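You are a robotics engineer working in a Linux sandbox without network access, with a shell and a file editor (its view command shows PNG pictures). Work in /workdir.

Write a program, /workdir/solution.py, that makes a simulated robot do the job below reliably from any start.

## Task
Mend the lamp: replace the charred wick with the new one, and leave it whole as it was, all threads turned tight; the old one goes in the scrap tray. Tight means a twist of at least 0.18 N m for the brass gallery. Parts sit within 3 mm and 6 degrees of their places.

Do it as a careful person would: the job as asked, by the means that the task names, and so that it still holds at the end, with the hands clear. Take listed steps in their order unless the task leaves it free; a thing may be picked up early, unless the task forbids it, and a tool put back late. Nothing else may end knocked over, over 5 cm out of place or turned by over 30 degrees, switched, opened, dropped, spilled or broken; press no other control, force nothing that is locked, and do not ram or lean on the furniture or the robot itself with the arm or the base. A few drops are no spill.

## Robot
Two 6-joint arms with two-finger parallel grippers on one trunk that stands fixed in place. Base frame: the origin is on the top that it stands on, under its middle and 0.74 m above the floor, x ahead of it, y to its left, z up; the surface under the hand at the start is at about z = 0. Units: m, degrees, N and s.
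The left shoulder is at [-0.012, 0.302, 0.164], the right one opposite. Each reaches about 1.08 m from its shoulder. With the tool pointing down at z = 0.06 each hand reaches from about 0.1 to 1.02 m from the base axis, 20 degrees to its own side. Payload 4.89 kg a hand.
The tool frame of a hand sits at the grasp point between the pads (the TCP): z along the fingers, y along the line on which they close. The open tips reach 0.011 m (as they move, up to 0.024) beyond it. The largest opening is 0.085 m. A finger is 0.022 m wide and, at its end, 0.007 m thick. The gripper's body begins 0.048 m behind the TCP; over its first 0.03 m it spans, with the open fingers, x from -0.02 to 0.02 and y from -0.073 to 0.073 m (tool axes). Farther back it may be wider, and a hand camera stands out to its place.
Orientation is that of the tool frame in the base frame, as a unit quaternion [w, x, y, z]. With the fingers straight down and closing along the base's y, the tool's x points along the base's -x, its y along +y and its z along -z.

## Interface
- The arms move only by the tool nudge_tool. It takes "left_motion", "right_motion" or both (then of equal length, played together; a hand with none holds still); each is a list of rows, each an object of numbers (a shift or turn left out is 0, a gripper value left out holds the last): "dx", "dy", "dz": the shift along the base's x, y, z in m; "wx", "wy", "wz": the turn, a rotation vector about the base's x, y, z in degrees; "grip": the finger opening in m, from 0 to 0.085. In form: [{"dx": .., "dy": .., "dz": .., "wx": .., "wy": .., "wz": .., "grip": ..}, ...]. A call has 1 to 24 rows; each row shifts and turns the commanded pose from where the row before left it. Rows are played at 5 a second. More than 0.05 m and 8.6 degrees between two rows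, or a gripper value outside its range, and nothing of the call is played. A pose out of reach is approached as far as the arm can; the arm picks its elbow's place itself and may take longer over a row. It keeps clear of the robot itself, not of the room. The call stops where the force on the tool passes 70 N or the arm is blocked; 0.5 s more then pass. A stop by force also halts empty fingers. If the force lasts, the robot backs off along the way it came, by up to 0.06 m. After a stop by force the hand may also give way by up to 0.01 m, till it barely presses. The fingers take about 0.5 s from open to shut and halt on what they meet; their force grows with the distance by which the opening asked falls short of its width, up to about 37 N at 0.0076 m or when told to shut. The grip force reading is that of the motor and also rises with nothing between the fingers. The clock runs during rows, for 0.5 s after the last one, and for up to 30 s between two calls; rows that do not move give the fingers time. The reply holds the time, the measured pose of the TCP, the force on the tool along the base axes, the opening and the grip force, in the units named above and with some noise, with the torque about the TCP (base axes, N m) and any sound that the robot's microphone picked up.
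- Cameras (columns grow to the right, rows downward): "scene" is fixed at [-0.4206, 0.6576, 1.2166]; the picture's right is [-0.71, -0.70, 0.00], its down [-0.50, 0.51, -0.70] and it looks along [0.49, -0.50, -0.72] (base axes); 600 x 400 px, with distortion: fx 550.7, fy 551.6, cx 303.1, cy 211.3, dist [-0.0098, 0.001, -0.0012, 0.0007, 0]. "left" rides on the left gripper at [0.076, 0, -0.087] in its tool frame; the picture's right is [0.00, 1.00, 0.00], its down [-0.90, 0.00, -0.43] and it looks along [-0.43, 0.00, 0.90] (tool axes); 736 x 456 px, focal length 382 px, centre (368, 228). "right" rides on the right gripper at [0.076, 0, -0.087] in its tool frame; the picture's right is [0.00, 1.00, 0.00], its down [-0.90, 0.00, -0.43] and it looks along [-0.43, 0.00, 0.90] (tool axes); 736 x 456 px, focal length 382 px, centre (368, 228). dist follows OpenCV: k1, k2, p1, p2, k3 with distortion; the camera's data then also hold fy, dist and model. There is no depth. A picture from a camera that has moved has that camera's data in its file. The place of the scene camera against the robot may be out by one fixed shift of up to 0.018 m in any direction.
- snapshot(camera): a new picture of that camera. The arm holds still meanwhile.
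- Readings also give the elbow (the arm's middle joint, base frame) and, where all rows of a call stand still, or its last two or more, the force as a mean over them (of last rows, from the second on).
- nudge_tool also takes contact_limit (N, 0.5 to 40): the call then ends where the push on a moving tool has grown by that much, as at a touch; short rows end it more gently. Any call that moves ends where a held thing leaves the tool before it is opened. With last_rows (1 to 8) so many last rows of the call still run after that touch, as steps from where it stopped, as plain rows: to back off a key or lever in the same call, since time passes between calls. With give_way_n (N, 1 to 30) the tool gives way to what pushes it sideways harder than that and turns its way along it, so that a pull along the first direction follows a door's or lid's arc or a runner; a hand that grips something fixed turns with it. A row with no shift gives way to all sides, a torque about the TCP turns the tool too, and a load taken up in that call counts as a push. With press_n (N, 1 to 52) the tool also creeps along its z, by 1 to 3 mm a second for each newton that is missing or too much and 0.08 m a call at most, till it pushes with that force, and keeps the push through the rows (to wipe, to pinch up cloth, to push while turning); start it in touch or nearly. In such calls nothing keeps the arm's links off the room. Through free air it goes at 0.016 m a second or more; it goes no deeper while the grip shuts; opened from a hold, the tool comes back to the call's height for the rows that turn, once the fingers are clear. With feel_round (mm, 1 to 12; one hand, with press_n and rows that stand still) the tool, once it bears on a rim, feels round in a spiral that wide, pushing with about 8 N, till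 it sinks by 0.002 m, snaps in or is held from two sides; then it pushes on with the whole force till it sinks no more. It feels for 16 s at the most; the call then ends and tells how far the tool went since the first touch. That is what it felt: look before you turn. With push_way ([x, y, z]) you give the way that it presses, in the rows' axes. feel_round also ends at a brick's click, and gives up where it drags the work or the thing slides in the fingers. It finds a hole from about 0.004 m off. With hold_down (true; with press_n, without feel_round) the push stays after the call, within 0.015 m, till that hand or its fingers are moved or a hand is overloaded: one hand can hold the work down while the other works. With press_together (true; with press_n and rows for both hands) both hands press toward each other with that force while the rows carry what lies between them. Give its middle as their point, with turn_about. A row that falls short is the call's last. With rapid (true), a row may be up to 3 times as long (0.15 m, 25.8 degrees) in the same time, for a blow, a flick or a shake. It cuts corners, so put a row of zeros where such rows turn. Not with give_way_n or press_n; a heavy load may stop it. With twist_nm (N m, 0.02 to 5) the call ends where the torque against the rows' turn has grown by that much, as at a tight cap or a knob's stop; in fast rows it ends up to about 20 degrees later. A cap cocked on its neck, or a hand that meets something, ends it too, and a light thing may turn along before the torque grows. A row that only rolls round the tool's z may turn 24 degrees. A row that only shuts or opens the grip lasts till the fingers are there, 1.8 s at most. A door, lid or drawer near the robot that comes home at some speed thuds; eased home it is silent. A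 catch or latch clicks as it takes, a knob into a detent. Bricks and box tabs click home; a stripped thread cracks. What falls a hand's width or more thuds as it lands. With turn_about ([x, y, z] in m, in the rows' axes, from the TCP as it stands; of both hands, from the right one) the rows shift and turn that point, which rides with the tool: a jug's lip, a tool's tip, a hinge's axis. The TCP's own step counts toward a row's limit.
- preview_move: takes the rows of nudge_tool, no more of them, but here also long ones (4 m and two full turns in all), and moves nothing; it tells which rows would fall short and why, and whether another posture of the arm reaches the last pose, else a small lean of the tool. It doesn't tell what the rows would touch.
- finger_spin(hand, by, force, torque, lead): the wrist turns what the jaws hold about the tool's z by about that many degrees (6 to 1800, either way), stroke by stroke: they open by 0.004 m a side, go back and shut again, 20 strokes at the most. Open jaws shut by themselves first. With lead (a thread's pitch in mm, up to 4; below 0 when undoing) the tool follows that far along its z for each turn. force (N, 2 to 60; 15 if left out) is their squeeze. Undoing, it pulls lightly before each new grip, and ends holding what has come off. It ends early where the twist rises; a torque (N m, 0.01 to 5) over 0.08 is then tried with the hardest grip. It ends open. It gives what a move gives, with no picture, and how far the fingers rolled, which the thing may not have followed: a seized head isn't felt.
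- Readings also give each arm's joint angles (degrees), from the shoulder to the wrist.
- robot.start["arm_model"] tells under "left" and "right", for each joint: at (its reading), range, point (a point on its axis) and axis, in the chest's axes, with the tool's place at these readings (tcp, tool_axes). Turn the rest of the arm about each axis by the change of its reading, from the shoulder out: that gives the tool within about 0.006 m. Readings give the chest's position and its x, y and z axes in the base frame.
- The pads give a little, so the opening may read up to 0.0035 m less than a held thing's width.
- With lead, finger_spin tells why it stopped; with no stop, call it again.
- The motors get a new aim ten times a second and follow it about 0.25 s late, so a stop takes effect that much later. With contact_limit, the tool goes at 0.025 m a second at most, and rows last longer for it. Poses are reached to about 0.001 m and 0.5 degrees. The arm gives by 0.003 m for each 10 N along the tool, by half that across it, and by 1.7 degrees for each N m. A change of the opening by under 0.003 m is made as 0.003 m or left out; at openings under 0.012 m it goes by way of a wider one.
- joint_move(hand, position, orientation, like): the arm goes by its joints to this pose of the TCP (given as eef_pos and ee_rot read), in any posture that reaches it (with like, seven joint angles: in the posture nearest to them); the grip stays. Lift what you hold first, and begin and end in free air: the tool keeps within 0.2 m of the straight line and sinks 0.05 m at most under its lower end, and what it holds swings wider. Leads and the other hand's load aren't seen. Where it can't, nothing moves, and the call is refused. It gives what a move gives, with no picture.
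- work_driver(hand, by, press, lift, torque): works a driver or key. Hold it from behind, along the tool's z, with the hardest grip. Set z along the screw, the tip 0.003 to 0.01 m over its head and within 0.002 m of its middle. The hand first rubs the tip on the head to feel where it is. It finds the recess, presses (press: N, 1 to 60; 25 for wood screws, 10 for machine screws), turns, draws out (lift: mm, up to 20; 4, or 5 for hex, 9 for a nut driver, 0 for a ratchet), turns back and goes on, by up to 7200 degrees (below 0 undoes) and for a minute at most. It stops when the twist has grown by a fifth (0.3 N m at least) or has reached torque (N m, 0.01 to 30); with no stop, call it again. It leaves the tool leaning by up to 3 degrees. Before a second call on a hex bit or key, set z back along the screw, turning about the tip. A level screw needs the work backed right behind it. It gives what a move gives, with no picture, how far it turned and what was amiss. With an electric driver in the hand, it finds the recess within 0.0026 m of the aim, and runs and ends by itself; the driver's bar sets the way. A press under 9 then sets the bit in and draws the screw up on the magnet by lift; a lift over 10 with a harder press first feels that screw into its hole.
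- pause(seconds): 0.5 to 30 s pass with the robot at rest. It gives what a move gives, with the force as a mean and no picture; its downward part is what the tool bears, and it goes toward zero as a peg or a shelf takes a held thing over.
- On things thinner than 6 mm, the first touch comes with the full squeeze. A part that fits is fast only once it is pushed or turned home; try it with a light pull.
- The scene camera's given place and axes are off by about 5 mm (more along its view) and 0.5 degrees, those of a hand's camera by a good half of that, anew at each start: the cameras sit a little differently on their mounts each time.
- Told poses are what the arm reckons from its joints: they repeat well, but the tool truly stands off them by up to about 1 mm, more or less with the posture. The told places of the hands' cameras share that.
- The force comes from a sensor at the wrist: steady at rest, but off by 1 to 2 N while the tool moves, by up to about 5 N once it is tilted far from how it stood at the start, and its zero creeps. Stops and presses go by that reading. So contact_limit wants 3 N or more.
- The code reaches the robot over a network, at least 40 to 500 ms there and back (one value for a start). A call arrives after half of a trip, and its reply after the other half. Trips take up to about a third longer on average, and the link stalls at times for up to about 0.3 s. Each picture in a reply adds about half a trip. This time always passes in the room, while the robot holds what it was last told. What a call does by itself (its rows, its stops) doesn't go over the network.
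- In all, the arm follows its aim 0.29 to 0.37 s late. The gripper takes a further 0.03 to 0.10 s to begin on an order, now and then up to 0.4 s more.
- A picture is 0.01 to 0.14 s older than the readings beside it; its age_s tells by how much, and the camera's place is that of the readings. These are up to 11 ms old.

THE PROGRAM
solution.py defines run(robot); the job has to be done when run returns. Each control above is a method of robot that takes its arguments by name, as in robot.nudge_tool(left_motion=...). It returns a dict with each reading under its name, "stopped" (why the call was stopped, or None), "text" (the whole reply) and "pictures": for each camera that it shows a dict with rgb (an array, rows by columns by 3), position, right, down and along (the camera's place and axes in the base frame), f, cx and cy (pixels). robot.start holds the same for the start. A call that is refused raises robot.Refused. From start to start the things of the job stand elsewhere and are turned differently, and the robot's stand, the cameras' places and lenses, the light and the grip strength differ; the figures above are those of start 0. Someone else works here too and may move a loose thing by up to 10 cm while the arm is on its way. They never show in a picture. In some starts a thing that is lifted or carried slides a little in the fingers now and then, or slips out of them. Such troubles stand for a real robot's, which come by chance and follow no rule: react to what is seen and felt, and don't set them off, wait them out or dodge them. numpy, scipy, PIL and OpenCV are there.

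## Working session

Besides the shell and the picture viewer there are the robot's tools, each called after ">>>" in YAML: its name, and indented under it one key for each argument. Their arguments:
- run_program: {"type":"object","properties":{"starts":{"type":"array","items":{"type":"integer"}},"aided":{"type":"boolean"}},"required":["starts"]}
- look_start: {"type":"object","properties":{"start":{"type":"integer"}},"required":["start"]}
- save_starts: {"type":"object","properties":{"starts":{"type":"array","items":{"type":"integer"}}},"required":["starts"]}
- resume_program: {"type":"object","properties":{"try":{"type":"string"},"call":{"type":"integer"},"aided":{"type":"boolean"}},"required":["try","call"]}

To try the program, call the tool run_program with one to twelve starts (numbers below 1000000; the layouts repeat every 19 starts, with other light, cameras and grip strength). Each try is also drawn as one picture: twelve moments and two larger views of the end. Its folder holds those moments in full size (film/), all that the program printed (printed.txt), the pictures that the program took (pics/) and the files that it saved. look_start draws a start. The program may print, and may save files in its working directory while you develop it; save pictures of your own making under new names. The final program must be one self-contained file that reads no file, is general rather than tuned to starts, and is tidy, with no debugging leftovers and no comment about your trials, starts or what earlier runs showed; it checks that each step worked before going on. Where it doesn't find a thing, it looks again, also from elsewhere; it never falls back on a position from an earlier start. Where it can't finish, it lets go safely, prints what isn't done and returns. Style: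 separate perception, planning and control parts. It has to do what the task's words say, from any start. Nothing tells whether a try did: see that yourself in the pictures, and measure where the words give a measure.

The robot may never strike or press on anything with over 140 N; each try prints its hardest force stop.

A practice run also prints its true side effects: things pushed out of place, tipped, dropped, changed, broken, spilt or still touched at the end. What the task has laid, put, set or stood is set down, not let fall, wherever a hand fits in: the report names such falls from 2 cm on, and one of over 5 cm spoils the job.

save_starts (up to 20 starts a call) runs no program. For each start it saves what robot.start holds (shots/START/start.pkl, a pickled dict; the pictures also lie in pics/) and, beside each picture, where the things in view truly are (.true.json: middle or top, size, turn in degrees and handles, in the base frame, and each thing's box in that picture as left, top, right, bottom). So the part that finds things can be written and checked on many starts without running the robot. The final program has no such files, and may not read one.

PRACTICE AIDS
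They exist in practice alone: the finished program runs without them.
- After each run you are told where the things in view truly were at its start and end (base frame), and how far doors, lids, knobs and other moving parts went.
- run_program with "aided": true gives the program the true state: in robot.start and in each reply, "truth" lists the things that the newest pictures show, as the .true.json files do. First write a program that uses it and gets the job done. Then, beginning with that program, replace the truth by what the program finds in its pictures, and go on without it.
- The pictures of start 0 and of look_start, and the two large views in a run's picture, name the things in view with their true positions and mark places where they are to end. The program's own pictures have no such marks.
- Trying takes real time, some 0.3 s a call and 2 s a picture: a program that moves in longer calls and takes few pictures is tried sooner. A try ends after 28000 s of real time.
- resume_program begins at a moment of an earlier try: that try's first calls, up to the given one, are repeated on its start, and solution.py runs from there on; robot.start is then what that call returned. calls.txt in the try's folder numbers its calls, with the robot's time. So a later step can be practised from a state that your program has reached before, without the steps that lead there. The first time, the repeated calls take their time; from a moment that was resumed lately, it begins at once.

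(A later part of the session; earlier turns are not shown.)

```bash
cd /workdir; cat src/d_plan.py src/e_ctrl.py
```

```text
# ---------------------------------------------------------------------------
# Planning
# ---------------------------------------------------------------------------

def chain(start, end, radius, count):
    """Spheres, as rows of x, y, z and radius, along a line."""
    return np.c_[np.linspace(start, end, count), np.full(count, radius)]


def finger_tip(opening):
    """How far the finger tips reach beyond the grasp point."""
    return np.interp(opening, [0.024, 0.054, 0.07, 0.085], [0.0245, 0.0206, 0.017, 0.011])


def hand_spheres(tool, opening):
    """Spheres that cover the fingers, the gripper's body and the camera."""
    tip, gap = finger_tip(opening), opening / 2
    half = [(x, gap + 0.005, tip - back, 0.006) for x in (-0.006, 0.006) for back in (0.006, 0.016, 0.028)]
    half += [(0, gap + 0.014, tip - 0.045, 0.017), (0, 0.026 + 0.6 * gap, -0.045, 0.021),
             (0, 0.045, -0.068, 0.021), (0.08, 0.02, -0.102, 0.026)]
    body = [(0, 0, -0.068, 0.021), (0, 0, -0.112, 0.04), (0, 0, -0.15, 0.045), (0, 0, -0.195, 0.045),
            (0.045, 0, -0.125, 0.025)]
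    spheres = np.vstack([half, np.array(half) * [1, -1, 1, 1], body])
    return np.c_[tool.position + spheres[:, :3] @ tool.rotation.T, spheres[:, 3]]


def finger_screens(tool, opening):
    """For each finger the corners of a body that covers it in the hand camera's picture."""
    tip, gap = finger_tip(opening) + 0.002, opening / 2
    pad = [(x, y, z) for x in (-0.012, 0.012) for y in (gap - 0.001, gap + 0.009) for z in (tip, tip - 0.04)]
    link = [(x, y, z) for x in (-0.02, 0.02) for y, z in
            ((gap + 0.003, tip - 0.035), (gap + 0.026, tip - 0.035), (0.075, -0.055), (gap + 0.003, -0.055))]
    return [tool.position + np.array(corners) * [1, side, 1] @ tool.rotation.T
            for corners in (pad, link) for side in (-1, 1)]


def pad_screens(tool, opening):
    """Only the near halves of the pads, which is all that hides a thing between them."""
    tip, gap = finger_tip(opening) + 0.001, opening / 2
    pad = [(x, y, z) for x in (0.004, 0.012) for y in (gap - 0.0003, gap + 0.012) for z in (tip, tip - 0.038)]
    return [tool.position + np.array(pad) * [1, side, 1] @ tool.rotation.T for side in (-1, 1)]


class Linkage:
    """The geometry of one arm with its elbow up."""
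    UPPER, FORE, ASIDE, KNUCKLE, WRIST = 0.425, 0.392, 0.134, 0.1, 0.242

    def __init__(self, start, side):
        self.shoulder = np.add(start["chest position"], start["arm_model"][side]["point"][0])
        self.hand = 1.0 if side == "right" else -1.0

    def plane(self, tool):
        """The azimuth of the plane in which the arm bends."""
        wrist = level(tool.backed(self.WRIST).position - self.shoulder)
        return bearing(wrist) - self.hand * np.degrees(np.arcsin(min(1.0, self.ASIDE / np.linalg.norm(wrist))))

    def roll(self, tool):
        """The last joint's angle: nought with the camera on the shoulder's side."""
        upright = tipped(-tool.rotation[:, 2]).T @ tool.rotation
        return wrap(bearing(upright[:, 0]) - self.plane(tool) - 180.0)

    def posed(self, position, roll, back=UP):
        """The hand at this place and roll, with its back end pointing the given way."""
        plane = self.plane(Tool(position, tipped(back) @ facing(0.0)))
        return Tool(position, tipped(back) @ facing(plane + 180.0 + roll))

    def spheres(self, tool):
        """Spheres that cover the arm from the shoulder to the wrist."""
        ahead = heading(self.plane(tool))
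        aside = self.hand * np.cross(UP, ahead)
        wrist = tool.backed(self.WRIST).position
        knuckle = wrist - self.KNUCKLE * unit(self.hand * np.cross(tool.rotation[:, 2], aside))
        reach = knuckle - self.ASIDE * aside - self.shoulder
        span = np.linalg.norm(reach)
        cosine = (self.UPPER ** 2 + span ** 2 - self.FORE ** 2) / (2 * self.UPPER * span)
        rise = np.arctan2(reach[2], reach @ ahead) + np.arccos(np.clip(cosine, -1.0, 1.0))
        elbow = self.shoulder + self.UPPER * (np.cos(rise) * ahead + np.sin(rise) * UP)
        return np.vstack([chain(self.shoulder + 0.138 * aside, elbow + 0.138 * aside, 0.065, 8),
                          chain(elbow, self.shoulder + reach, 0.05, 9),
                          chain(self.shoulder + reach, knuckle, 0.05, 4), chain(knuckle, wrist, 0.055, 3)])

    def sweep(self, start, goal, step):
        """Poses from start to goal on an arc round the shoulder, one for each row."""
        def values(tool):
            offset = tool.position - self.shoulder
            return np.r_[bearing(offset), np.hypot(*offset[:2]), offset[2], self.roll(tool), -tool.rotation[:, 2]]
        first, last = values(start), values(goal)
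        count = max(1, int(np.linalg.norm(goal.position - start.position) / step))
        while True:
            tools = [self.posed(self.shoulder + v[1] * heading(v[0]) + v[2] * UP, v[3], unit(v[4:]))
                     for v in np.linspace(first, last, count + 1)]
            rows = np.array([difference(a, b) for a, b in zip(tools, tools[1:])])
            excess = max(np.linalg.norm(rows[:, :3], axis=1).max() / step,
                         np.linalg.norm(rows[:, 3:], axis=1).max() / 8.0)
            if excess <= 1.0:
                return tools[1:]
            count = int(count * excess) + 1


def difference(start, goal):
    """The shift and the turn that take one pose of the hand to another."""
    return np.r_[goal.position - start.position,
                 Rotation.from_matrix(goal.rotation @ start.rotation.T).as_rotvec(degrees=True)]


def straight(start, goal, step):
    """Poses from start to goal on a straight line, one for each row."""
    way = difference(start, goal)
    count = int(max(np.linalg.norm(way[:3]) / step, np.linalg.norm(way[3:]) / 8.0)) + 1
    return [Tool(start.position + way[:3] * k / count, turn(way[3:] * k / count) @ start.rotation)
            for k in range(1, count + 1)]


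@dataclass
class Load:
    """A part in the fingers, with its pose in the tool's frame."""
    part: Part
    pose: Pose

    def setting(self, foot, azimuth):
        """The pose of the hand that stands the part upright with its foot here."""
        rotation = facing(azimuth)
        rotation = tipped(rotation @ self.pose.axis).T @ rotation
        return Tool(foot - rotation @ self.pose.foot, rotation)


def grasp_of(part, pose, azimuth, lean=0.0):
    """The pose of the hand that takes the part, leaning about the middle of the pads' touch."""
    rotation = tipped(pose.axis) @ facing(azimuth, lean)
    touch = finger_tip(part.width) - 0.008
    return Tool(pose.at(part.hold - touch) - touch * rotation[:, 2], rotation)


class World:
    """What is known to stand where, and the room that this leaves for the working arm."""
    MAST = np.vstack([chain((0.01, 0, 0.1), (-0.15, 0, 0.72), 0.025, 16),
                      chain((-0.06, 0, 0.085), (0.055, 0, 0.085), 0.035, 5), [[0, 0, 0.02, 0.055]]])

    def __init__(self, linkage):
        self.linkage = linkage
        self.lamp = self.tray = self.leaflet = self.table = None
        self.fitted = [OLD_WICK, GALLERY, THIMBLE, CHIMNEY, SHADE]
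        self.loose = {}
        self.other_arm = np.zeros((0, 4))

    @property
    def lamp_shape(self):
        return lamp_with(*self.fitted)

    def gaps(self, spheres, apart_from=()):
        """For each sphere its distance from the nearest thing."""
        points = spheres[:, :3]
        robot = np.vstack([self.MAST, self.other_arm])
        gaps = [(np.linalg.norm(points[:, None] - robot[:, :3], axis=2) - robot[:, 3]).min(axis=1)]
        gaps += [part.shape.distance(pose, points) for part, pose in self.loose.items() if part not in apart_from]
        if self.lamp is not None and FONT not in apart_from:
            gaps.append(self.lamp_shape.distance(self.lamp, points))
        if self.table is not None:
            gaps.append(self.table.far_edge - points[:, 0])
        if self.tray is not None:
            beyond = (np.abs(self.tray.local(points)[:, :2]) - np.divide(TRAY_SIZE, 2)).max(axis=1)
            gaps.append(np.hypot(beyond, np.maximum(points[:, 2] - TRAY_HEIGHT, 0)))
        if self.leaflet is not None:
            along, across, height = self.leaflet.local(points).T
            run, rise = unit(np.array([LEAFLET_TOP[0] + LEAFLET_SIZE[1] / 2, LEAFLET_TOP[1]]))
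            face = run * height - rise * (across + LEAFLET_SIZE[1] / 2)
            cut = np.max([face, across - LEAFLET_SIZE[1] / 2, height - LEAFLET_TOP[1]], axis=0)
            gaps.append(np.hypot(np.maximum(cut, 0), np.maximum(np.abs(along) - LEAFLET_SIZE[0] / 2, 0)) - 0.008)
        return np.min(gaps, axis=0) - spheres[:, 3]

    def clearance(self, tools, opening, load=None, apart_from=()):
        """The least room round the working arm in these poses."""
        spheres = np.vstack([body for tool in tools for body in (hand_spheres(tool, opening), self.linkage.spheres(tool))])
        if (spheres[:, 2] - spheres[:, 3]).min() < 0.001:
            return -1.0
        if load is not None:
            points = np.vstack([load.part.shape.hull(tool.to_base(load.pose)) for tool in tools])
            spheres = np.vstack([spheres, np.c_[points, np.zeros(len(points))]])
        return self.gaps(spheres, apart_from).min()

    def route(self, start, goal, opening, load, step):
        """Poses that lead up from start, over everything on the table and down to goal."""
        def depth(tool):
            spheres = hand_spheres(tool, opening)
            lowest = (spheres[:, 2] - spheres[:, 3]).min()
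            if load is not None:
                lowest = min(lowest, load.part.shape.hull(tool.to_base(load.pose))[:, 2].min())
            return tool.position[2] - lowest

        over = max(CHIMNEY.shape.height, self.lamp_shape.height) + 0.02 + max(depth(start), depth(goal))
        best, most = None, -np.inf
        for height in max(over, start.position[2], goal.position[2]) + np.arange(0, 0.19, 0.03):
            first, last = (Tool(level(tool.position, height), tool.rotation) for tool in (start, goal))
            arc = self.linkage.sweep(first, last, step)
            room = self.clearance(arc[::2], opening, load)
            if room > most + 0.002:
                best, most = straight(start, first, step) + [first] + arc + [last] + straight(last, goal, step), room
            if room > 0.015:
                break
        return best, most

    def ranked(self, options, opening, load=None, apart_from=()):
        """Those of the (cost, tool) options that can be entered along the fingers, the best first."""
        ranks = []
        for cost, tool in options:
            roll = abs(self.linkage.roll(tool))
            if roll < 150:
                room = self.clearance([tool.backed(back) for back in (0, 0.03, 0.07, 0.11, 0.15)],
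                                      opening, load, apart_from)
                if room > 0.003:
                    ranks.append((cost + roll / 900 + max(0.0, 0.035 - room) / 0.012, tool))
        return sorted(ranks, key=lambda rank: rank[0])

    def free_spots(self, part):
        """Places on bare table for setting the part down, the best first."""
        bare = cv2.distanceTransform((self.table.cells > 0).astype(np.uint8), cv2.DIST_L2, 5) * self.table.CELL
        spots = self.table.points[::3, ::3][bare[::3, ::3] > part.shape.radius + 0.03]
        from_shoulder = np.linalg.norm(level(self.linkage.shoulder) - spots, axis=1)
        spots = spots[(from_shoulder > 0.33) & (from_shoulder < 0.7) & (spots[:, 0] > 0.2)]
        room = np.min([self.gaps(np.c_[spots + height * UP, np.full(len(spots), radius)])
                       for height, radius in ((0.02, part.shape.radius), (0.11, 0.06), (0.2, 0.06))], axis=0)
        cost = np.linalg.norm(spots - level(self.lamp.foot), axis=1) - 8 * np.minimum(room, 0.08)
        return spots[np.argsort(cost)]

# ---------------------------------------------------------------------------
# Control
# ---------------------------------------------------------------------------

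class Trouble(Exception):
    """A step did not work."""


class Arm:
    """One arm with its fingers and its camera."""
    STILL = np.zeros(6)
    WIDE = 0.085

    def __init__(self, robot, side):
        self.robot, self.side, self.reply = robot, side, robot.start
        self.linkage = Linkage(robot.start, side)
        self.aim = self.tool  # the commanded pose, round which the measured one scatters
        self.mount, self.table_colour = np.zeros(6), None
        self.load = None

    def reading(self, name):
        return np.array(self.reply[f"{self.side}_{name}"], float)

    @property
    def tool(self):
        return Tool(self.reading("eef_pos"), Rotation.from_quat(np.roll(self.reading("ee_rot"), -1)).as_matrix())

    @property
    def opening(self):
        return float(self.reading("opening"))

    @property
    def carried(self):
        """The pose of the load in the base frame."""
        return self.tool.to_base(self.load.pose)

    def _motion(self, rows):
        keys = ("dx", "dy", "dz", "wx", "wy", "wz")
        return {f"{self.side}_motion": [dict(zip(keys, map(float, row))) for row in rows]}

    def _rows(self, tools):
        return [difference(a, b) for a, b in zip([self.aim] + tools, tools)]

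    def play(self, rows, **options):
        """Plays rows of shifts and turns; returns whether they were stopped on the way."""
        rows = np.array(rows)
        rows[:, :3] = np.diff(rows[:, :3].cumsum(axis=0).round(4), axis=0, prepend=0)  # whole tenths of a millimetre
        for first in range(0, len(rows), 24):
            self.reply = self.robot.nudge_tool(**self._motion(rows[first:first + 24]), **options)
            for row in rows[first:first + 24]:
                self.aim = Tool(self.aim.position + row[:3], turn(row[3:]) @ self.aim.rotation)
            stopped = self.reply["stopped"]
            if stopped:
                self.aim = self.tool
            if self.load and ("left the tool" in (stopped or "") or self.opening < self.load.part.width - 0.006):
                name, self.load = self.load.part.name, None
                raise Trouble(f"the {name} slipped out of the fingers")
            if stopped:
                return True
        return False

    def can_follow(self, tools):
        sample = tools[::-(1 + len(tools) // 20)][::-1]
        return "fall short" not in self.robot.preview_move(**self._motion(self._rows(sample)))["text"]

    def follow(self, tools):
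        """Moves through free air along these poses."""
        stopped = self.play(self._rows(tools) + [self.STILL])
        miss = difference(self.aim, self.tool)
        if stopped or np.linalg.norm(miss[:3]) > 0.005 or np.linalg.norm(miss[3:]) > 3.0:
            self.aim = self.tool
            raise Trouble(f"the {self.side} hand did not get where it was sent")
        self.aim = Tool(self.aim.position + 0.2 * miss[:3], turn(0.2 * miss[3:]) @ self.aim.rotation)

    def move(self, goal, step=0.025):
        self.follow(straight(self.aim, goal, step))

    def slide(self, shift, step, limit=None):
        """Shifts the hand in a straight line; with a limit in newtons, returns whether it met that force."""
        start, way, count = self.aim, unit(shift), int(np.linalg.norm(shift) / step) + 1
        met = self.play([np.r_[shift / count, 0, 0, 0]] * count, **({} if limit is None else {"contact_limit": limit}))
        if met and "row's line" in self.reply["stopped"]:
            self.aim = start.shifted(way * (way @ (self.tool.position - start.position)))
        return met

    def twist(self, degrees, step, **options):
        """Rolls the hand about its fingers, anticlockwise from above; returns how far, and if it was stopped."""
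        count = int(abs(degrees) / step) + 1
        before = self.linkage.roll(self.tool)
        rows = [np.r_[0, 0, 0, -self.aim.rotation[:, 2] * degrees / count]] * count
        met = self.play([self.STILL] * (3 if "press_n" in options else 0) + rows, **options)
        return abs(self.linkage.roll(self.tool) - before), met

    def open_to(self, opening):
        self.reply = self.robot.nudge_tool(**{f"{self.side}_motion": [{"grip": float(min(opening, self.WIDE))}]})

    def grip(self, part, pose):
        """Shuts the fingers on the part that stands in this pose."""
        self.open_to(part.width - 0.01 if part.width > 0.022 else 0.0)
        if abs(self.opening - part.width) > 0.0045:
            raise Trouble(f"the fingers did not shut on the {part.name}")
        held = self.tool.to_tool(pose)
        self.load = Load(part, Pose(held.foot * [1, 0, 1], unit(held.axis * [1, 0, 1])))

    def let_go(self):
        self.load = None
        self.open_to(self.opening + 0.014)

    def look(self):
        """Takes a picture, measures the load in it, and returns the view of all the rest."""
        picture = self.robot.snapshot(camera=self.side)["pictures"][self.side]
        view = View(picture, self.mount, self.table_colour)
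        self.table_colour = view.table_colour
        bodies = finger_screens(self.tool, self.opening)
        if self.load:
            shape = self.load.part.shape
            pose, share = in_fingers(view.behind(pad_screens(self.tool, self.opening)), self.tool, shape, self.load.pose)
            if share > 0.3:
                self.load.pose = pose
            bodies.append(shape.hull(self.carried))
        return view.behind(bodies)
```

```bash
cd /workdir; cat src/f_job.py src/z_debug.py
```

```text
# ---------------------------------------------------------------------------
# The job
# ---------------------------------------------------------------------------

class Mender:
    """Does the job with the right hand; the left one helps to look and then keeps out of the way."""
    RESTS = (Tool(np.array([0.42, 0.50, 0.50]), facing(90)), Tool(np.array([0.35, 0.14, 0.62]), facing(150)))
    OUTLOOKS = (("right", (0.36, -0.30, 0.42), 90), ("left", (0.33, 0.10, 0.44), -75),
                ("left", (0.22, 0.10, 0.44), 30), ("left", (0.42, 0.50, 0.50), 90),
                ("right", (0.33, -0.20, 0.42), -90), ("right", (0.22, 0.02, 0.42), -90))
    ATTEMPTS = 6
    TIGHT = 0.3

    def __init__(self, robot):
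        self.arm, self.other = Arm(robot, "right"), Arm(robot, "left")
        self.world = World(self.arm.linkage)
        self.rest = None
        self.undone = 0.0  # how far the gallery is turned out of its thread

    def mend(self):
        self.survey()
        self.calibrate()
        for part in (SHADE, CHIMNEY, THIMBLE, GALLERY):
            self.carry(part, self.park)
        self.carry(OLD_WICK, self.scrap)
        for part in (NEW_WICK, GALLERY, THIMBLE, CHIMNEY, SHADE):
            self.carry(part, self.fit)
        self.withdraw()

    def carry(self, part, put):
        """Takes the part from wherever it is and puts it away, trying again after trouble."""
        for _ in range(self.ATTEMPTS):
            try:
                if self.arm.load is None:
                    self.take(part)
                put(part)
                return
            except Trouble as trouble:
                print(f"{trouble}; trying again")
                self.recover(part)
        raise Trouble(f"the {part.name} could not be dealt with")

    # Moving

    def travel(self, goal):
        arm = self.arm
        if np.linalg.norm((goal.position - arm.aim.position)[:2]) < 0.02 and \
                np.linalg.norm(difference(arm.aim, goal)[3:]) < 20:
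            return arm.move(goal)
        route, room = self.world.route(arm.aim, goal, arm.opening, arm.load, 0.03 if arm.load else 0.045)
        if room < 0:
            raise Trouble("there is no clear way for the hand")
        arm.follow(route)

    def rest_other(self, rest):
        if rest is not self.rest:
            self.other.follow(self.other.linkage.sweep(self.other.aim, rest, 0.045))
            self.assume_rest(rest)
            self.rest = rest

    def assume_rest(self, rest):
        self.world.other_arm = np.vstack([self.other.linkage.spheres(rest), hand_spheres(rest, Arm.WIDE)])

    def choose(self, options, opening, apart_from=()):
        """The best of the (cost, tool) options that the arm can reach, with the other arm clear of it."""
        arm, world = self.arm, self.world
        ranks = []
        for rest in self.RESTS:
            self.assume_rest(rest)
            ranks += [(cost + 0.5 * (rest is not self.rest), tool, rest)
                      for cost, tool in world.ranked(options, opening, arm.load, apart_from)]
        self.assume_rest(self.rest)
        for _, tool, rest in sorted(ranks, key=lambda rank: rank[0])[:40]:
            self.rest_other(rest)
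            route, room = world.route(arm.aim, tool.backed(0.15), opening, arm.load, 0.045)
            if room > 0 and arm.can_follow(route + [tool.backed(0.05), tool]):
                return tool
        raise Trouble("the hand cannot get there")

    def over_lamp(self, height, roll=60.0):
        return self.arm.linkage.posed(level(self.world.lamp.foot, height), roll)

    def withdraw(self):
        self.travel(self.arm.linkage.posed(np.array([0.33, -0.22, 0.42]), 60.0))

    # Looking

    def survey(self):
        """Looks over the table from both hands and notes where everything is."""
        world, views = self.world, []
        for side, position, azimuth in self.OUTLOOKS:
            arm = self.arm if side == "right" else self.other
            arm.follow(arm.linkage.sweep(arm.aim, Tool(np.array(position), facing(azimuth)), 0.045))
            views.append(arm.look())
        self.rest_other(self.RESTS[0])
        fits = [best_fit(view, world.lamp_shape, standing(level(place)), 0.07, tries=1)
                for view in views for place in sightings(view, SHADE)]
        world.lamp = max(fits, key=lambda fit: fit[1])[0]
        world.table = TableMap(views)
        x = world.table.points[..., 0]
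        leaflet, clear = world.table.find_rectangle(LEAFLET_SIZE, range(-135, -44, 2), (x > 0.2) & (x < 0.55), True)
        world.leaflet = leaflet if clear > 1.0 else None
        self.find_tray(views)
        for view in views[::-1]:
            for place in sightings(view, NEW_WICK):
                if NEW_WICK not in world.loose and world.gaps(np.r_[place, 0][None])[0] > 0.005:
                    pose = recognise(view, NEW_WICK, place, 0.02)
                    if pose:
                        world.loose[NEW_WICK] = pose

    def find_tray(self, views):
        world, rims = self.world, TableMap(views, TRAY_HEIGHT)
        taken = [world.lamp.foot, np.zeros(3), self.arm.linkage.shoulder, self.other.linkage.shoulder]
        allowed = np.all([np.linalg.norm(rims.points - level(place), axis=2) > 0.1 for place in taken], axis=0)
        tray, clear = rims.find_rectangle(TRAY_SIZE, range(0, 180, 4), allowed)
        if clear > 1.3:
            world.tray = tray
        return clear > 1.3

    def look_at_lamp(self, height, roll=60.0):
        """Goes over the lamp and finds its exact place; follows it if it has been moved."""
        world = self.world
        for _ in range(3):
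            self.travel(self.over_lamp(height, roll))
            view = self.arm.look()
            if self.find_lamp(view) < 0.008:
                return view
        raise Trouble("the lamp is not to be found")

    def look_from_beside(self, height):
        """Finds the lamp with a load in the hand that would hide it from above."""
        arm, world = self.arm, self.world
        options = [(np.linalg.norm(place - arm.aim.position), Tool(place, facing(azimuth)))
                   for azimuth in range(0, 360, 30) for side in (-90, 90)
                   for place in [level(world.lamp.foot, height) + 0.2 * heading(azimuth + side) + 0.06 * heading(azimuth)]]
        self.travel(self.choose(options, arm.opening))
        if self.find_lamp(arm.look()) == np.inf:
            raise Trouble("the lamp is not to be found")

    def find_lamp(self, view):
        """Updates the lamp's place from a picture; returns by how much it changed."""
        world = self.world
        for radius in (0.01, 0.15):
            pose, share = best_fit(view, world.lamp_shape, standing(level(world.lamp.foot)), radius)
            if share > 0.42:
                change, world.lamp = np.linalg.norm(pose.foot - world.lamp.foot), pose
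                return change
        return np.inf

    def calibrate(self):
        """Finds the hand camera's true mount by looking at the lamp from all round."""
        self.look_at_lamp(0.36)
        views = []
        for height, roll in ((0.36, 120), (0.29, 60), (0.36, 0), (0.29, -60), (0.36, -120), (0.29, -170), (0.29, 150)):
            goal = self.over_lamp(height, roll)
            self.arm.follow(self.arm.linkage.sweep(self.arm.aim, goal, 0.04))
            views.append(self.arm.look())
        self.arm.mount, self.world.lamp, share = calibrate(views, self.world.lamp_shape, self.world.lamp)
        if share < 0.42:
            raise Trouble("the hand's camera could not be checked")

    def find_loose(self, view, part):
        """Updates a loose part's place from a picture; returns by how much it changed."""
        known = self.world.loose[part]
        for radius in (0.012, 0.14):
            pose = recognise(view, part, known.foot, radius)
            if pose:
                self.world.loose[part] = pose
                return np.linalg.norm(pose.foot - known.foot)
        return np.inf

    # Taking

    def take(self, part):
        if part in self.world.fitted:
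            self.take_from_lamp(part)
        else:
            self.take_from_table(part)

    def close_in(self, part, pose, grasp):
        """Lowers the open fingers round the part and grips it."""
        arm = self.arm
        arm.open_to(part.width + 0.02)
        near = grasp.backed(part.shape.height - part.hold + 0.03)
        arm.move(near)
        if arm.slide(grasp.position - near.position, 0.005, 5.0):
            raise Trouble(f"the fingers met something beside the {part.name}")
        arm.grip(part, pose)

    def take_from_lamp(self, part):
        arm, world = self.arm, self.world
        self.rest_other(self.RESTS[0])
        arm.open_to(Arm.WIDE)
        self.look_at_lamp(max(part.seat + part.hold + 0.06, world.lamp_shape.height + 0.04))
        if part is GALLERY:
            self.unscrew()
        else:
            self.close_in(part, standing(level(world.lamp.foot, part.seat)), self.over_lamp(part.seat + part.hold))
        below = lamp_with(*world.fitted[:-1]).height
        if arm.slide((below + 0.004 - arm.carried.foot[2]) * UP, 0.005, part.weight + 3.5):
            raise Trouble(f"the {part.name} does not come off")
        world.fitted.remove(part)
        world.loose[part] = standing(level(world.lamp.foot))
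        arm.slide(0.016 * UP, 0.008)

    def unscrew(self):
        arm = self.arm
        self.regrip_gallery(-150.0)
        while self.undone < THREAD_TURN + 60:
            if arm.linkage.roll(arm.tool) > 100:
                self.regrip_gallery(-150.0)
            if self.undone < 30:
                self.undone += arm.twist(50, 3.0, press_n=22.0)[0]
            self.undone += arm.twist(150 - arm.linkage.roll(arm.tool), 18.0, press_n=5.0)[0]

    def regrip_gallery(self, roll):
        arm = self.arm
        pose = standing(level(self.world.lamp.foot, GALLERY.seat + np.clip(self.undone, 0, THREAD_TURN) / 360 * PITCH))
        grasp = self.over_lamp(pose.foot[2] + GALLERY.hold, roll)
        if arm.load:
            arm.let_go()
            arm.twist(roll - arm.linkage.roll(arm.aim), 18.0)
            arm.move(grasp)
            arm.grip(GALLERY, pose)
        else:
            arm.twist(roll - arm.linkage.roll(arm.aim), 18.0)
            self.close_in(GALLERY, pose, grasp)

    def take_from_table(self, part):
        arm, world = self.arm, self.world
        for _ in range(4):
            pose = world.loose[part]
            options = [(abs(lean) / 12, grasp_of(part, pose, azimuth, lean))
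                       for azimuth in range(0, 360, 15) for lean in (0, 12, -12, 24, -24, 36)]
            grasp = self.choose(options, part.width + 0.02, (part,))
            arm.open_to(part.width + 0.02)
            self.travel(grasp.backed(0.15))
            if self.find_loose(arm.look(), part) > 0.008:
                continue
            arm.move(grasp.backed(0.06).shifted(world.loose[part].foot - pose.foot))
            if self.find_loose(arm.look(), part) > 0.008:
                continue
            grasp = grasp.shifted(level(world.loose[part].foot - pose.foot))
            self.close_in(part, world.loose[part], grasp)
            arm.slide(-0.03 * grasp.rotation[:, 2], 0.005)
            arm.move(grasp.backed(0.12))
            return
        raise Trouble(f"the {part.name} is not to be found")

    # Putting

    def lower(self, part, setting, floor):
        """Lowers the load till it stands on the floor under it, and lets go."""
        arm = self.arm
        arm.move(setting.backed(0.03))
        arm.look()
        setting = arm.load.setting(level(arm.tool.shifted(0.03 * setting.rotation[:, 2]).to_base(arm.load.pose).foot, floor),
                                   bearing(setting.rotation[:, 0]))
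        arm.move(setting.shifted(0.008 * UP))
        if not arm.slide(-0.016 * UP, 0.002, 3.0) or abs(arm.carried.foot[2] - floor) > 0.005:
            raise Trouble(f"the {part.name} did not come to stand")
        self.world.loose[part] = standing(level(arm.carried.foot, floor))
        arm.let_go()
        arm.slide(-0.06 * arm.tool.rotation[:, 2], 0.01)
        if self.find_loose(arm.look(), part) > 0.008:
            raise Trouble(f"the {part.name} does not stand where it was put")

    def park(self, part):
        self.world.loose.pop(part, None)
        spots = self.world.free_spots(part)[:60:20]
        options = [(0.1 * k, self.arm.load.setting(spot, azimuth))
                   for k, spot in enumerate(spots) for azimuth in range(0, 360, 15)]
        setting = self.choose(options, part.width + 0.02)
        self.travel(setting.backed(0.12))
        self.lower(part, setting, 0.0)

    def scrap(self, part):
        arm, world = self.arm, self.world
        world.loose.pop(part, None)
        for _ in range(3):
            before = world.tray
            self.travel(arm.linkage.posed(level(before.middle, 0.27), 60.0))
            if self.find_tray([arm.look()]) and np.linalg.norm(world.tray.middle - before.middle) < 0.02:
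                break
        else:
            raise Trouble("the tray is not to be found")
        options = [(np.hypot(along, across) * 30, arm.load.setting(world.tray.point(along, across) + TRAY_FLOOR * UP, azimuth))
                   for along in (0, -0.03, 0.03) for across in (0, -0.016, 0.016) for azimuth in range(0, 360, 45)]
        setting = self.choose(options, part.width + 0.014)
        self.travel(setting.backed(0.12))
        self.lower(part, setting, TRAY_FLOOR)

    def fit(self, part):
        arm, world = self.arm, self.world
        world.loose.pop(part, None)
        if tilt_of(-arm.load.pose.axis) > 6:
            self.park(part)
            self.take(part)
            world.loose.pop(part, None)
        top = world.lamp_shape.height
        if part is SHADE:
            self.look_from_beside(top + 0.02 + part.hold)
            self.travel(self.over_lamp(top + 0.02 + part.hold))
            arm.look()
        else:
            self.look_at_lamp(top + 0.02 + part.hold)
        self.rest_other(self.RESTS[0])
        seat = part.seat + (THREAD_TURN / 360 * PITCH if part is GALLERY else 0.0)
        for attempt in range(8):
            offset = 0.0005 * np.sqrt(attempt) * heading(137.5 * attempt)
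            entry = arm.load.setting(level(world.lamp.foot + offset, top + 0.004), bearing(arm.aim.rotation[:, 0]))
            arm.move(entry)
            arm.slide((seat - 0.004 - arm.carried.foot[2]) * UP, 0.003, 3.5)
            if abs(arm.carried.foot[2] - seat) < 0.0025:
                break
            print("stuck", part.name, arm.carried.foot[2] - seat)
            arm.slide((top + 0.02 - arm.carried.foot[2]) * UP, 0.005)
            self.find_lamp(arm.look())
        else:
            raise Trouble(f"the {part.name} does not go into its seat")
        world.fitted.append(part)
        if part is GALLERY:
            self.screw_tight()
        arm.let_go()
        arm.slide(0.06 * UP, 0.01)
        arm.open_to(Arm.WIDE)
        view = arm.look()
        self.find_lamp(view)
        pose, share = adjust(part.shape, [view], standing(level(world.lamp.foot, part.seat)), (0.002, 0.002, 0.002, 0.03, 0.03))
        print("seated", part.name, (pose.foot - level(world.lamp.foot, part.seat)) * 1000, tilt_of(pose.axis), share)

    def screw_tight(self):
        arm = self.arm
        self.undone = THREAD_TURN
        while self.undone > 100:
            self.regrip_gallery(150.0)
            far, met = arm.twist(-min(300, self.undone - 80), 14.5, press_n=8.0, twist_nm=0.15)
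            self.undone -= far
            if met:
                break
        self.regrip_gallery(150.0)
        far, met = arm.twist(-self.undone - 40, 3.0, press_n=22.0, twist_nm=self.TIGHT)
        self.undone -= far
        print("tight", self.undone, far, met, arm.reading("ft_torque"))

    def recover(self, part):
        arm, world = self.arm, self.world
        if arm.load:
            arm.slide(0.05 * UP, 0.01)
            return
        near_lamp = np.linalg.norm((arm.tool.position - world.lamp.foot)[:2]) < 0.03
        place = level(arm.tool.position)
        arm.open_to(part.width + 0.02)
        arm.slide(0.08 * UP, 0.01)
        arm.open_to(Arm.WIDE)
        view = arm.look()
        if near_lamp:
            pose, share = best_fit(view, part.shape, standing(level(world.lamp.foot, part.seat)), 0.005, (0.002, 0.002, 0.004, 0.05, 0.05))
            print("in seat?", (pose.foot - level(world.lamp.foot, part.seat)) * 1000, tilt_of(pose.axis), share)
            if share > 0.4:
                world.loose.pop(part, None)
                if part not in world.fitted:
                    world.fitted.append(part)
                return
        world.loose[part] = standing(place)
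        if self.find_loose(view, part) == np.inf:
            raise Trouble("no recovery")


def run(robot):
    mender = Mender(robot)
    try:
        mender.mend()
    except Trouble as trouble:
        print(f"Not done: {trouble}.")

# ---- development only
import pickle, traceback, time as _time
np.set_printoptions(suppress=True,precision=2,linewidth=200)
class Spy:
    def __init__(s,robot):
        s.r=robot; s.start=robot.start; s.Refused=robot.Refused; s.log=[]; s.n=0; s.T={}; s.rel={}; s.last=robot.start; s.m=None; s.events=[]; s.troubles=[]
        s.note(robot.start,'start')
    def note(s,r,name):
        if 'right_eef_pos' in r: s.last=r
        tcp=np.array(s.last['right_eef_pos']); q=s.last['right_ee_rot']; R=Rotation.from_quat(list(q[1:])+[q[0]]).as_matrix()
        for t in r.get('truth') or []:
            if 'centre' not in t: continue
            n=t['name']; c=np.array(t['centre']); old=s.T.get(n); s.T[n]=t
            held=s.m and s.m.arm.load and s.m.arm.load.part.name.split()[-1] in n and (('wick' not in n) or s.m.arm.load.part.name==n)
            if held:
                rel=(c-tcp)@R
                if n in s.rel and (np.linalg.norm(rel-s.rel[n][0])>0.002 or abs(t['tilt']-s.rel[n][1])>2):
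                    s.ev('SLIDE %s %s -> %s tilt %s at %s'%(n,s.rel[n][0]*1000,rel*1000,t['tilt'],tcp)); del s.rel[n]
                s.rel.setdefault(n,(rel,t['tilt']))
            else:
                if old and (np.linalg.norm(c-old['centre'])>0.003 or abs(t['tilt']-old['tilt'])>3):
                    s.ev('MOVE %s %s -> %s tilt %s yaw %s->%s tcp %s'%(n,old['centre'],t['centre'],t['tilt'],old['yaw'],t['yaw'],tcp))
                s.rel.pop(n,None)
    def ev(s,x):
        x='#%d t=%.0f %s'%(s.n,s.last['time_s'],x); s.events.append(x); print('EVENT',x)
    def __getattr__(s,name):
        def call(**kw):
            r=getattr(s.r,name)(**kw); s.n+=1
            k={a:b for a,b in r.items() if a!='pictures'}
            if r.get('pictures'): k['pictures']={c:{a:b for a,b in p.items() if a!='rgb'} for c,p in r['pictures'].items()}
            s.log.append((name,kw,k)); s.note(r,name)
            if name=='nudge_tool' and 'right_motion' in kw:
                m=kw['right_motion']; tot=[sum(x.get(a,0) for x in m) for a in('dx','dy','dz','wz')]
                print('   #%d t=%.0f n=%d d=%s %s-> %s F %s Tz %s op %s %s %s %s'%(s.n,r['time_s'],len(m),np.array(tot)*[1000,1000,1000,1],{a:b for a,b in kw.items() if a!='right_motion'} or m[0].get('grip',''),np.array(r['right_eef_pos'])*1000,r['right_contact_force'],r['right_ft_torque'][2],r['right_opening'],r['right_grip_force'],(r['stopped'] or '')[:90],[ (a,r[a]) for a in r if 'sound' in a or 'reach' in a or 'heard' in a] or ''))
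            if name=='preview_move': print('   #%d preview'%s.n,r['text'][:150])
            return r
        return call
def _trace(cls,name,show=None):
    f=getattr(cls,name)
    def g(self,*a,**k):
        if not show: print('>>',name,*[getattr(x,'name',getattr(x,'__name__','')) for x in a])
        r=f(self,*a,**k)
        if show: show(self,r,*a)
        return r
    setattr(cls,name,g)
for _n in ('survey','calibrate','take','park','scrap','fit','recover','withdraw'): _trace(Mender,_n)
_trace(Mender,'find_lamp',lambda s,r,*a:print('  lamp',s.world.lamp.foot*1000,'change %.1f'%(r*1000)))
_trace(Mender,'find_loose',lambda s,r,v,p:print('  loose',p.name,s.world.loose[p].foot*1000,'change %.1f'%(r*1000)))
_trace(Mender,'choose',lambda s,r,*a:print('  chose',r.position*1000,'roll %.0f lean %.0f'%(s.arm.linkage.roll(r),tilt_of(-r.rotation[:,2])),'rest',s.rest.position))
_if=in_fingers
def in_fingers(*a):
    r=_if(*a); print('  held',r[0].foot*1000,np.degrees(r[0].axis[:2]),'q %.2f'%r[1]); return r
_ti=Trouble.__init__; _spy=[]
def _t2(self,*a):
    _ti(self,*a); print('TROUBLE',*a)
    if _spy: _spy[-1].troubles.append('#%d %s'%(_spy[-1].n,a[0]))
Trouble.__init__=_t2
_run=run
def run(robot):
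    spy=Spy(robot); _spy.append(spy); init=Mender.__init__
    def i2(self,r): init(self,r); spy.m=self
    Mender.__init__=i2; t=_time.process_time()
    try: _run(spy)
    except Exception as e: spy.troubles.append(repr(e)); traceback.print_exc(file=__import__('sys').stdout)
    finally:
        pickle.dump(({a:b for a,b in robot.start.items() if a!='pictures'},spy.log),open('log.pkl','wb'))
        print('mount',spy.m.arm.mount*([1000]*3+[1]*3),'cpu %.0f'%(_time.process_time()-t)); print(' '*1500); print('EVENTS',len(spy.events),'TROUBLES',spy.troubles)
```

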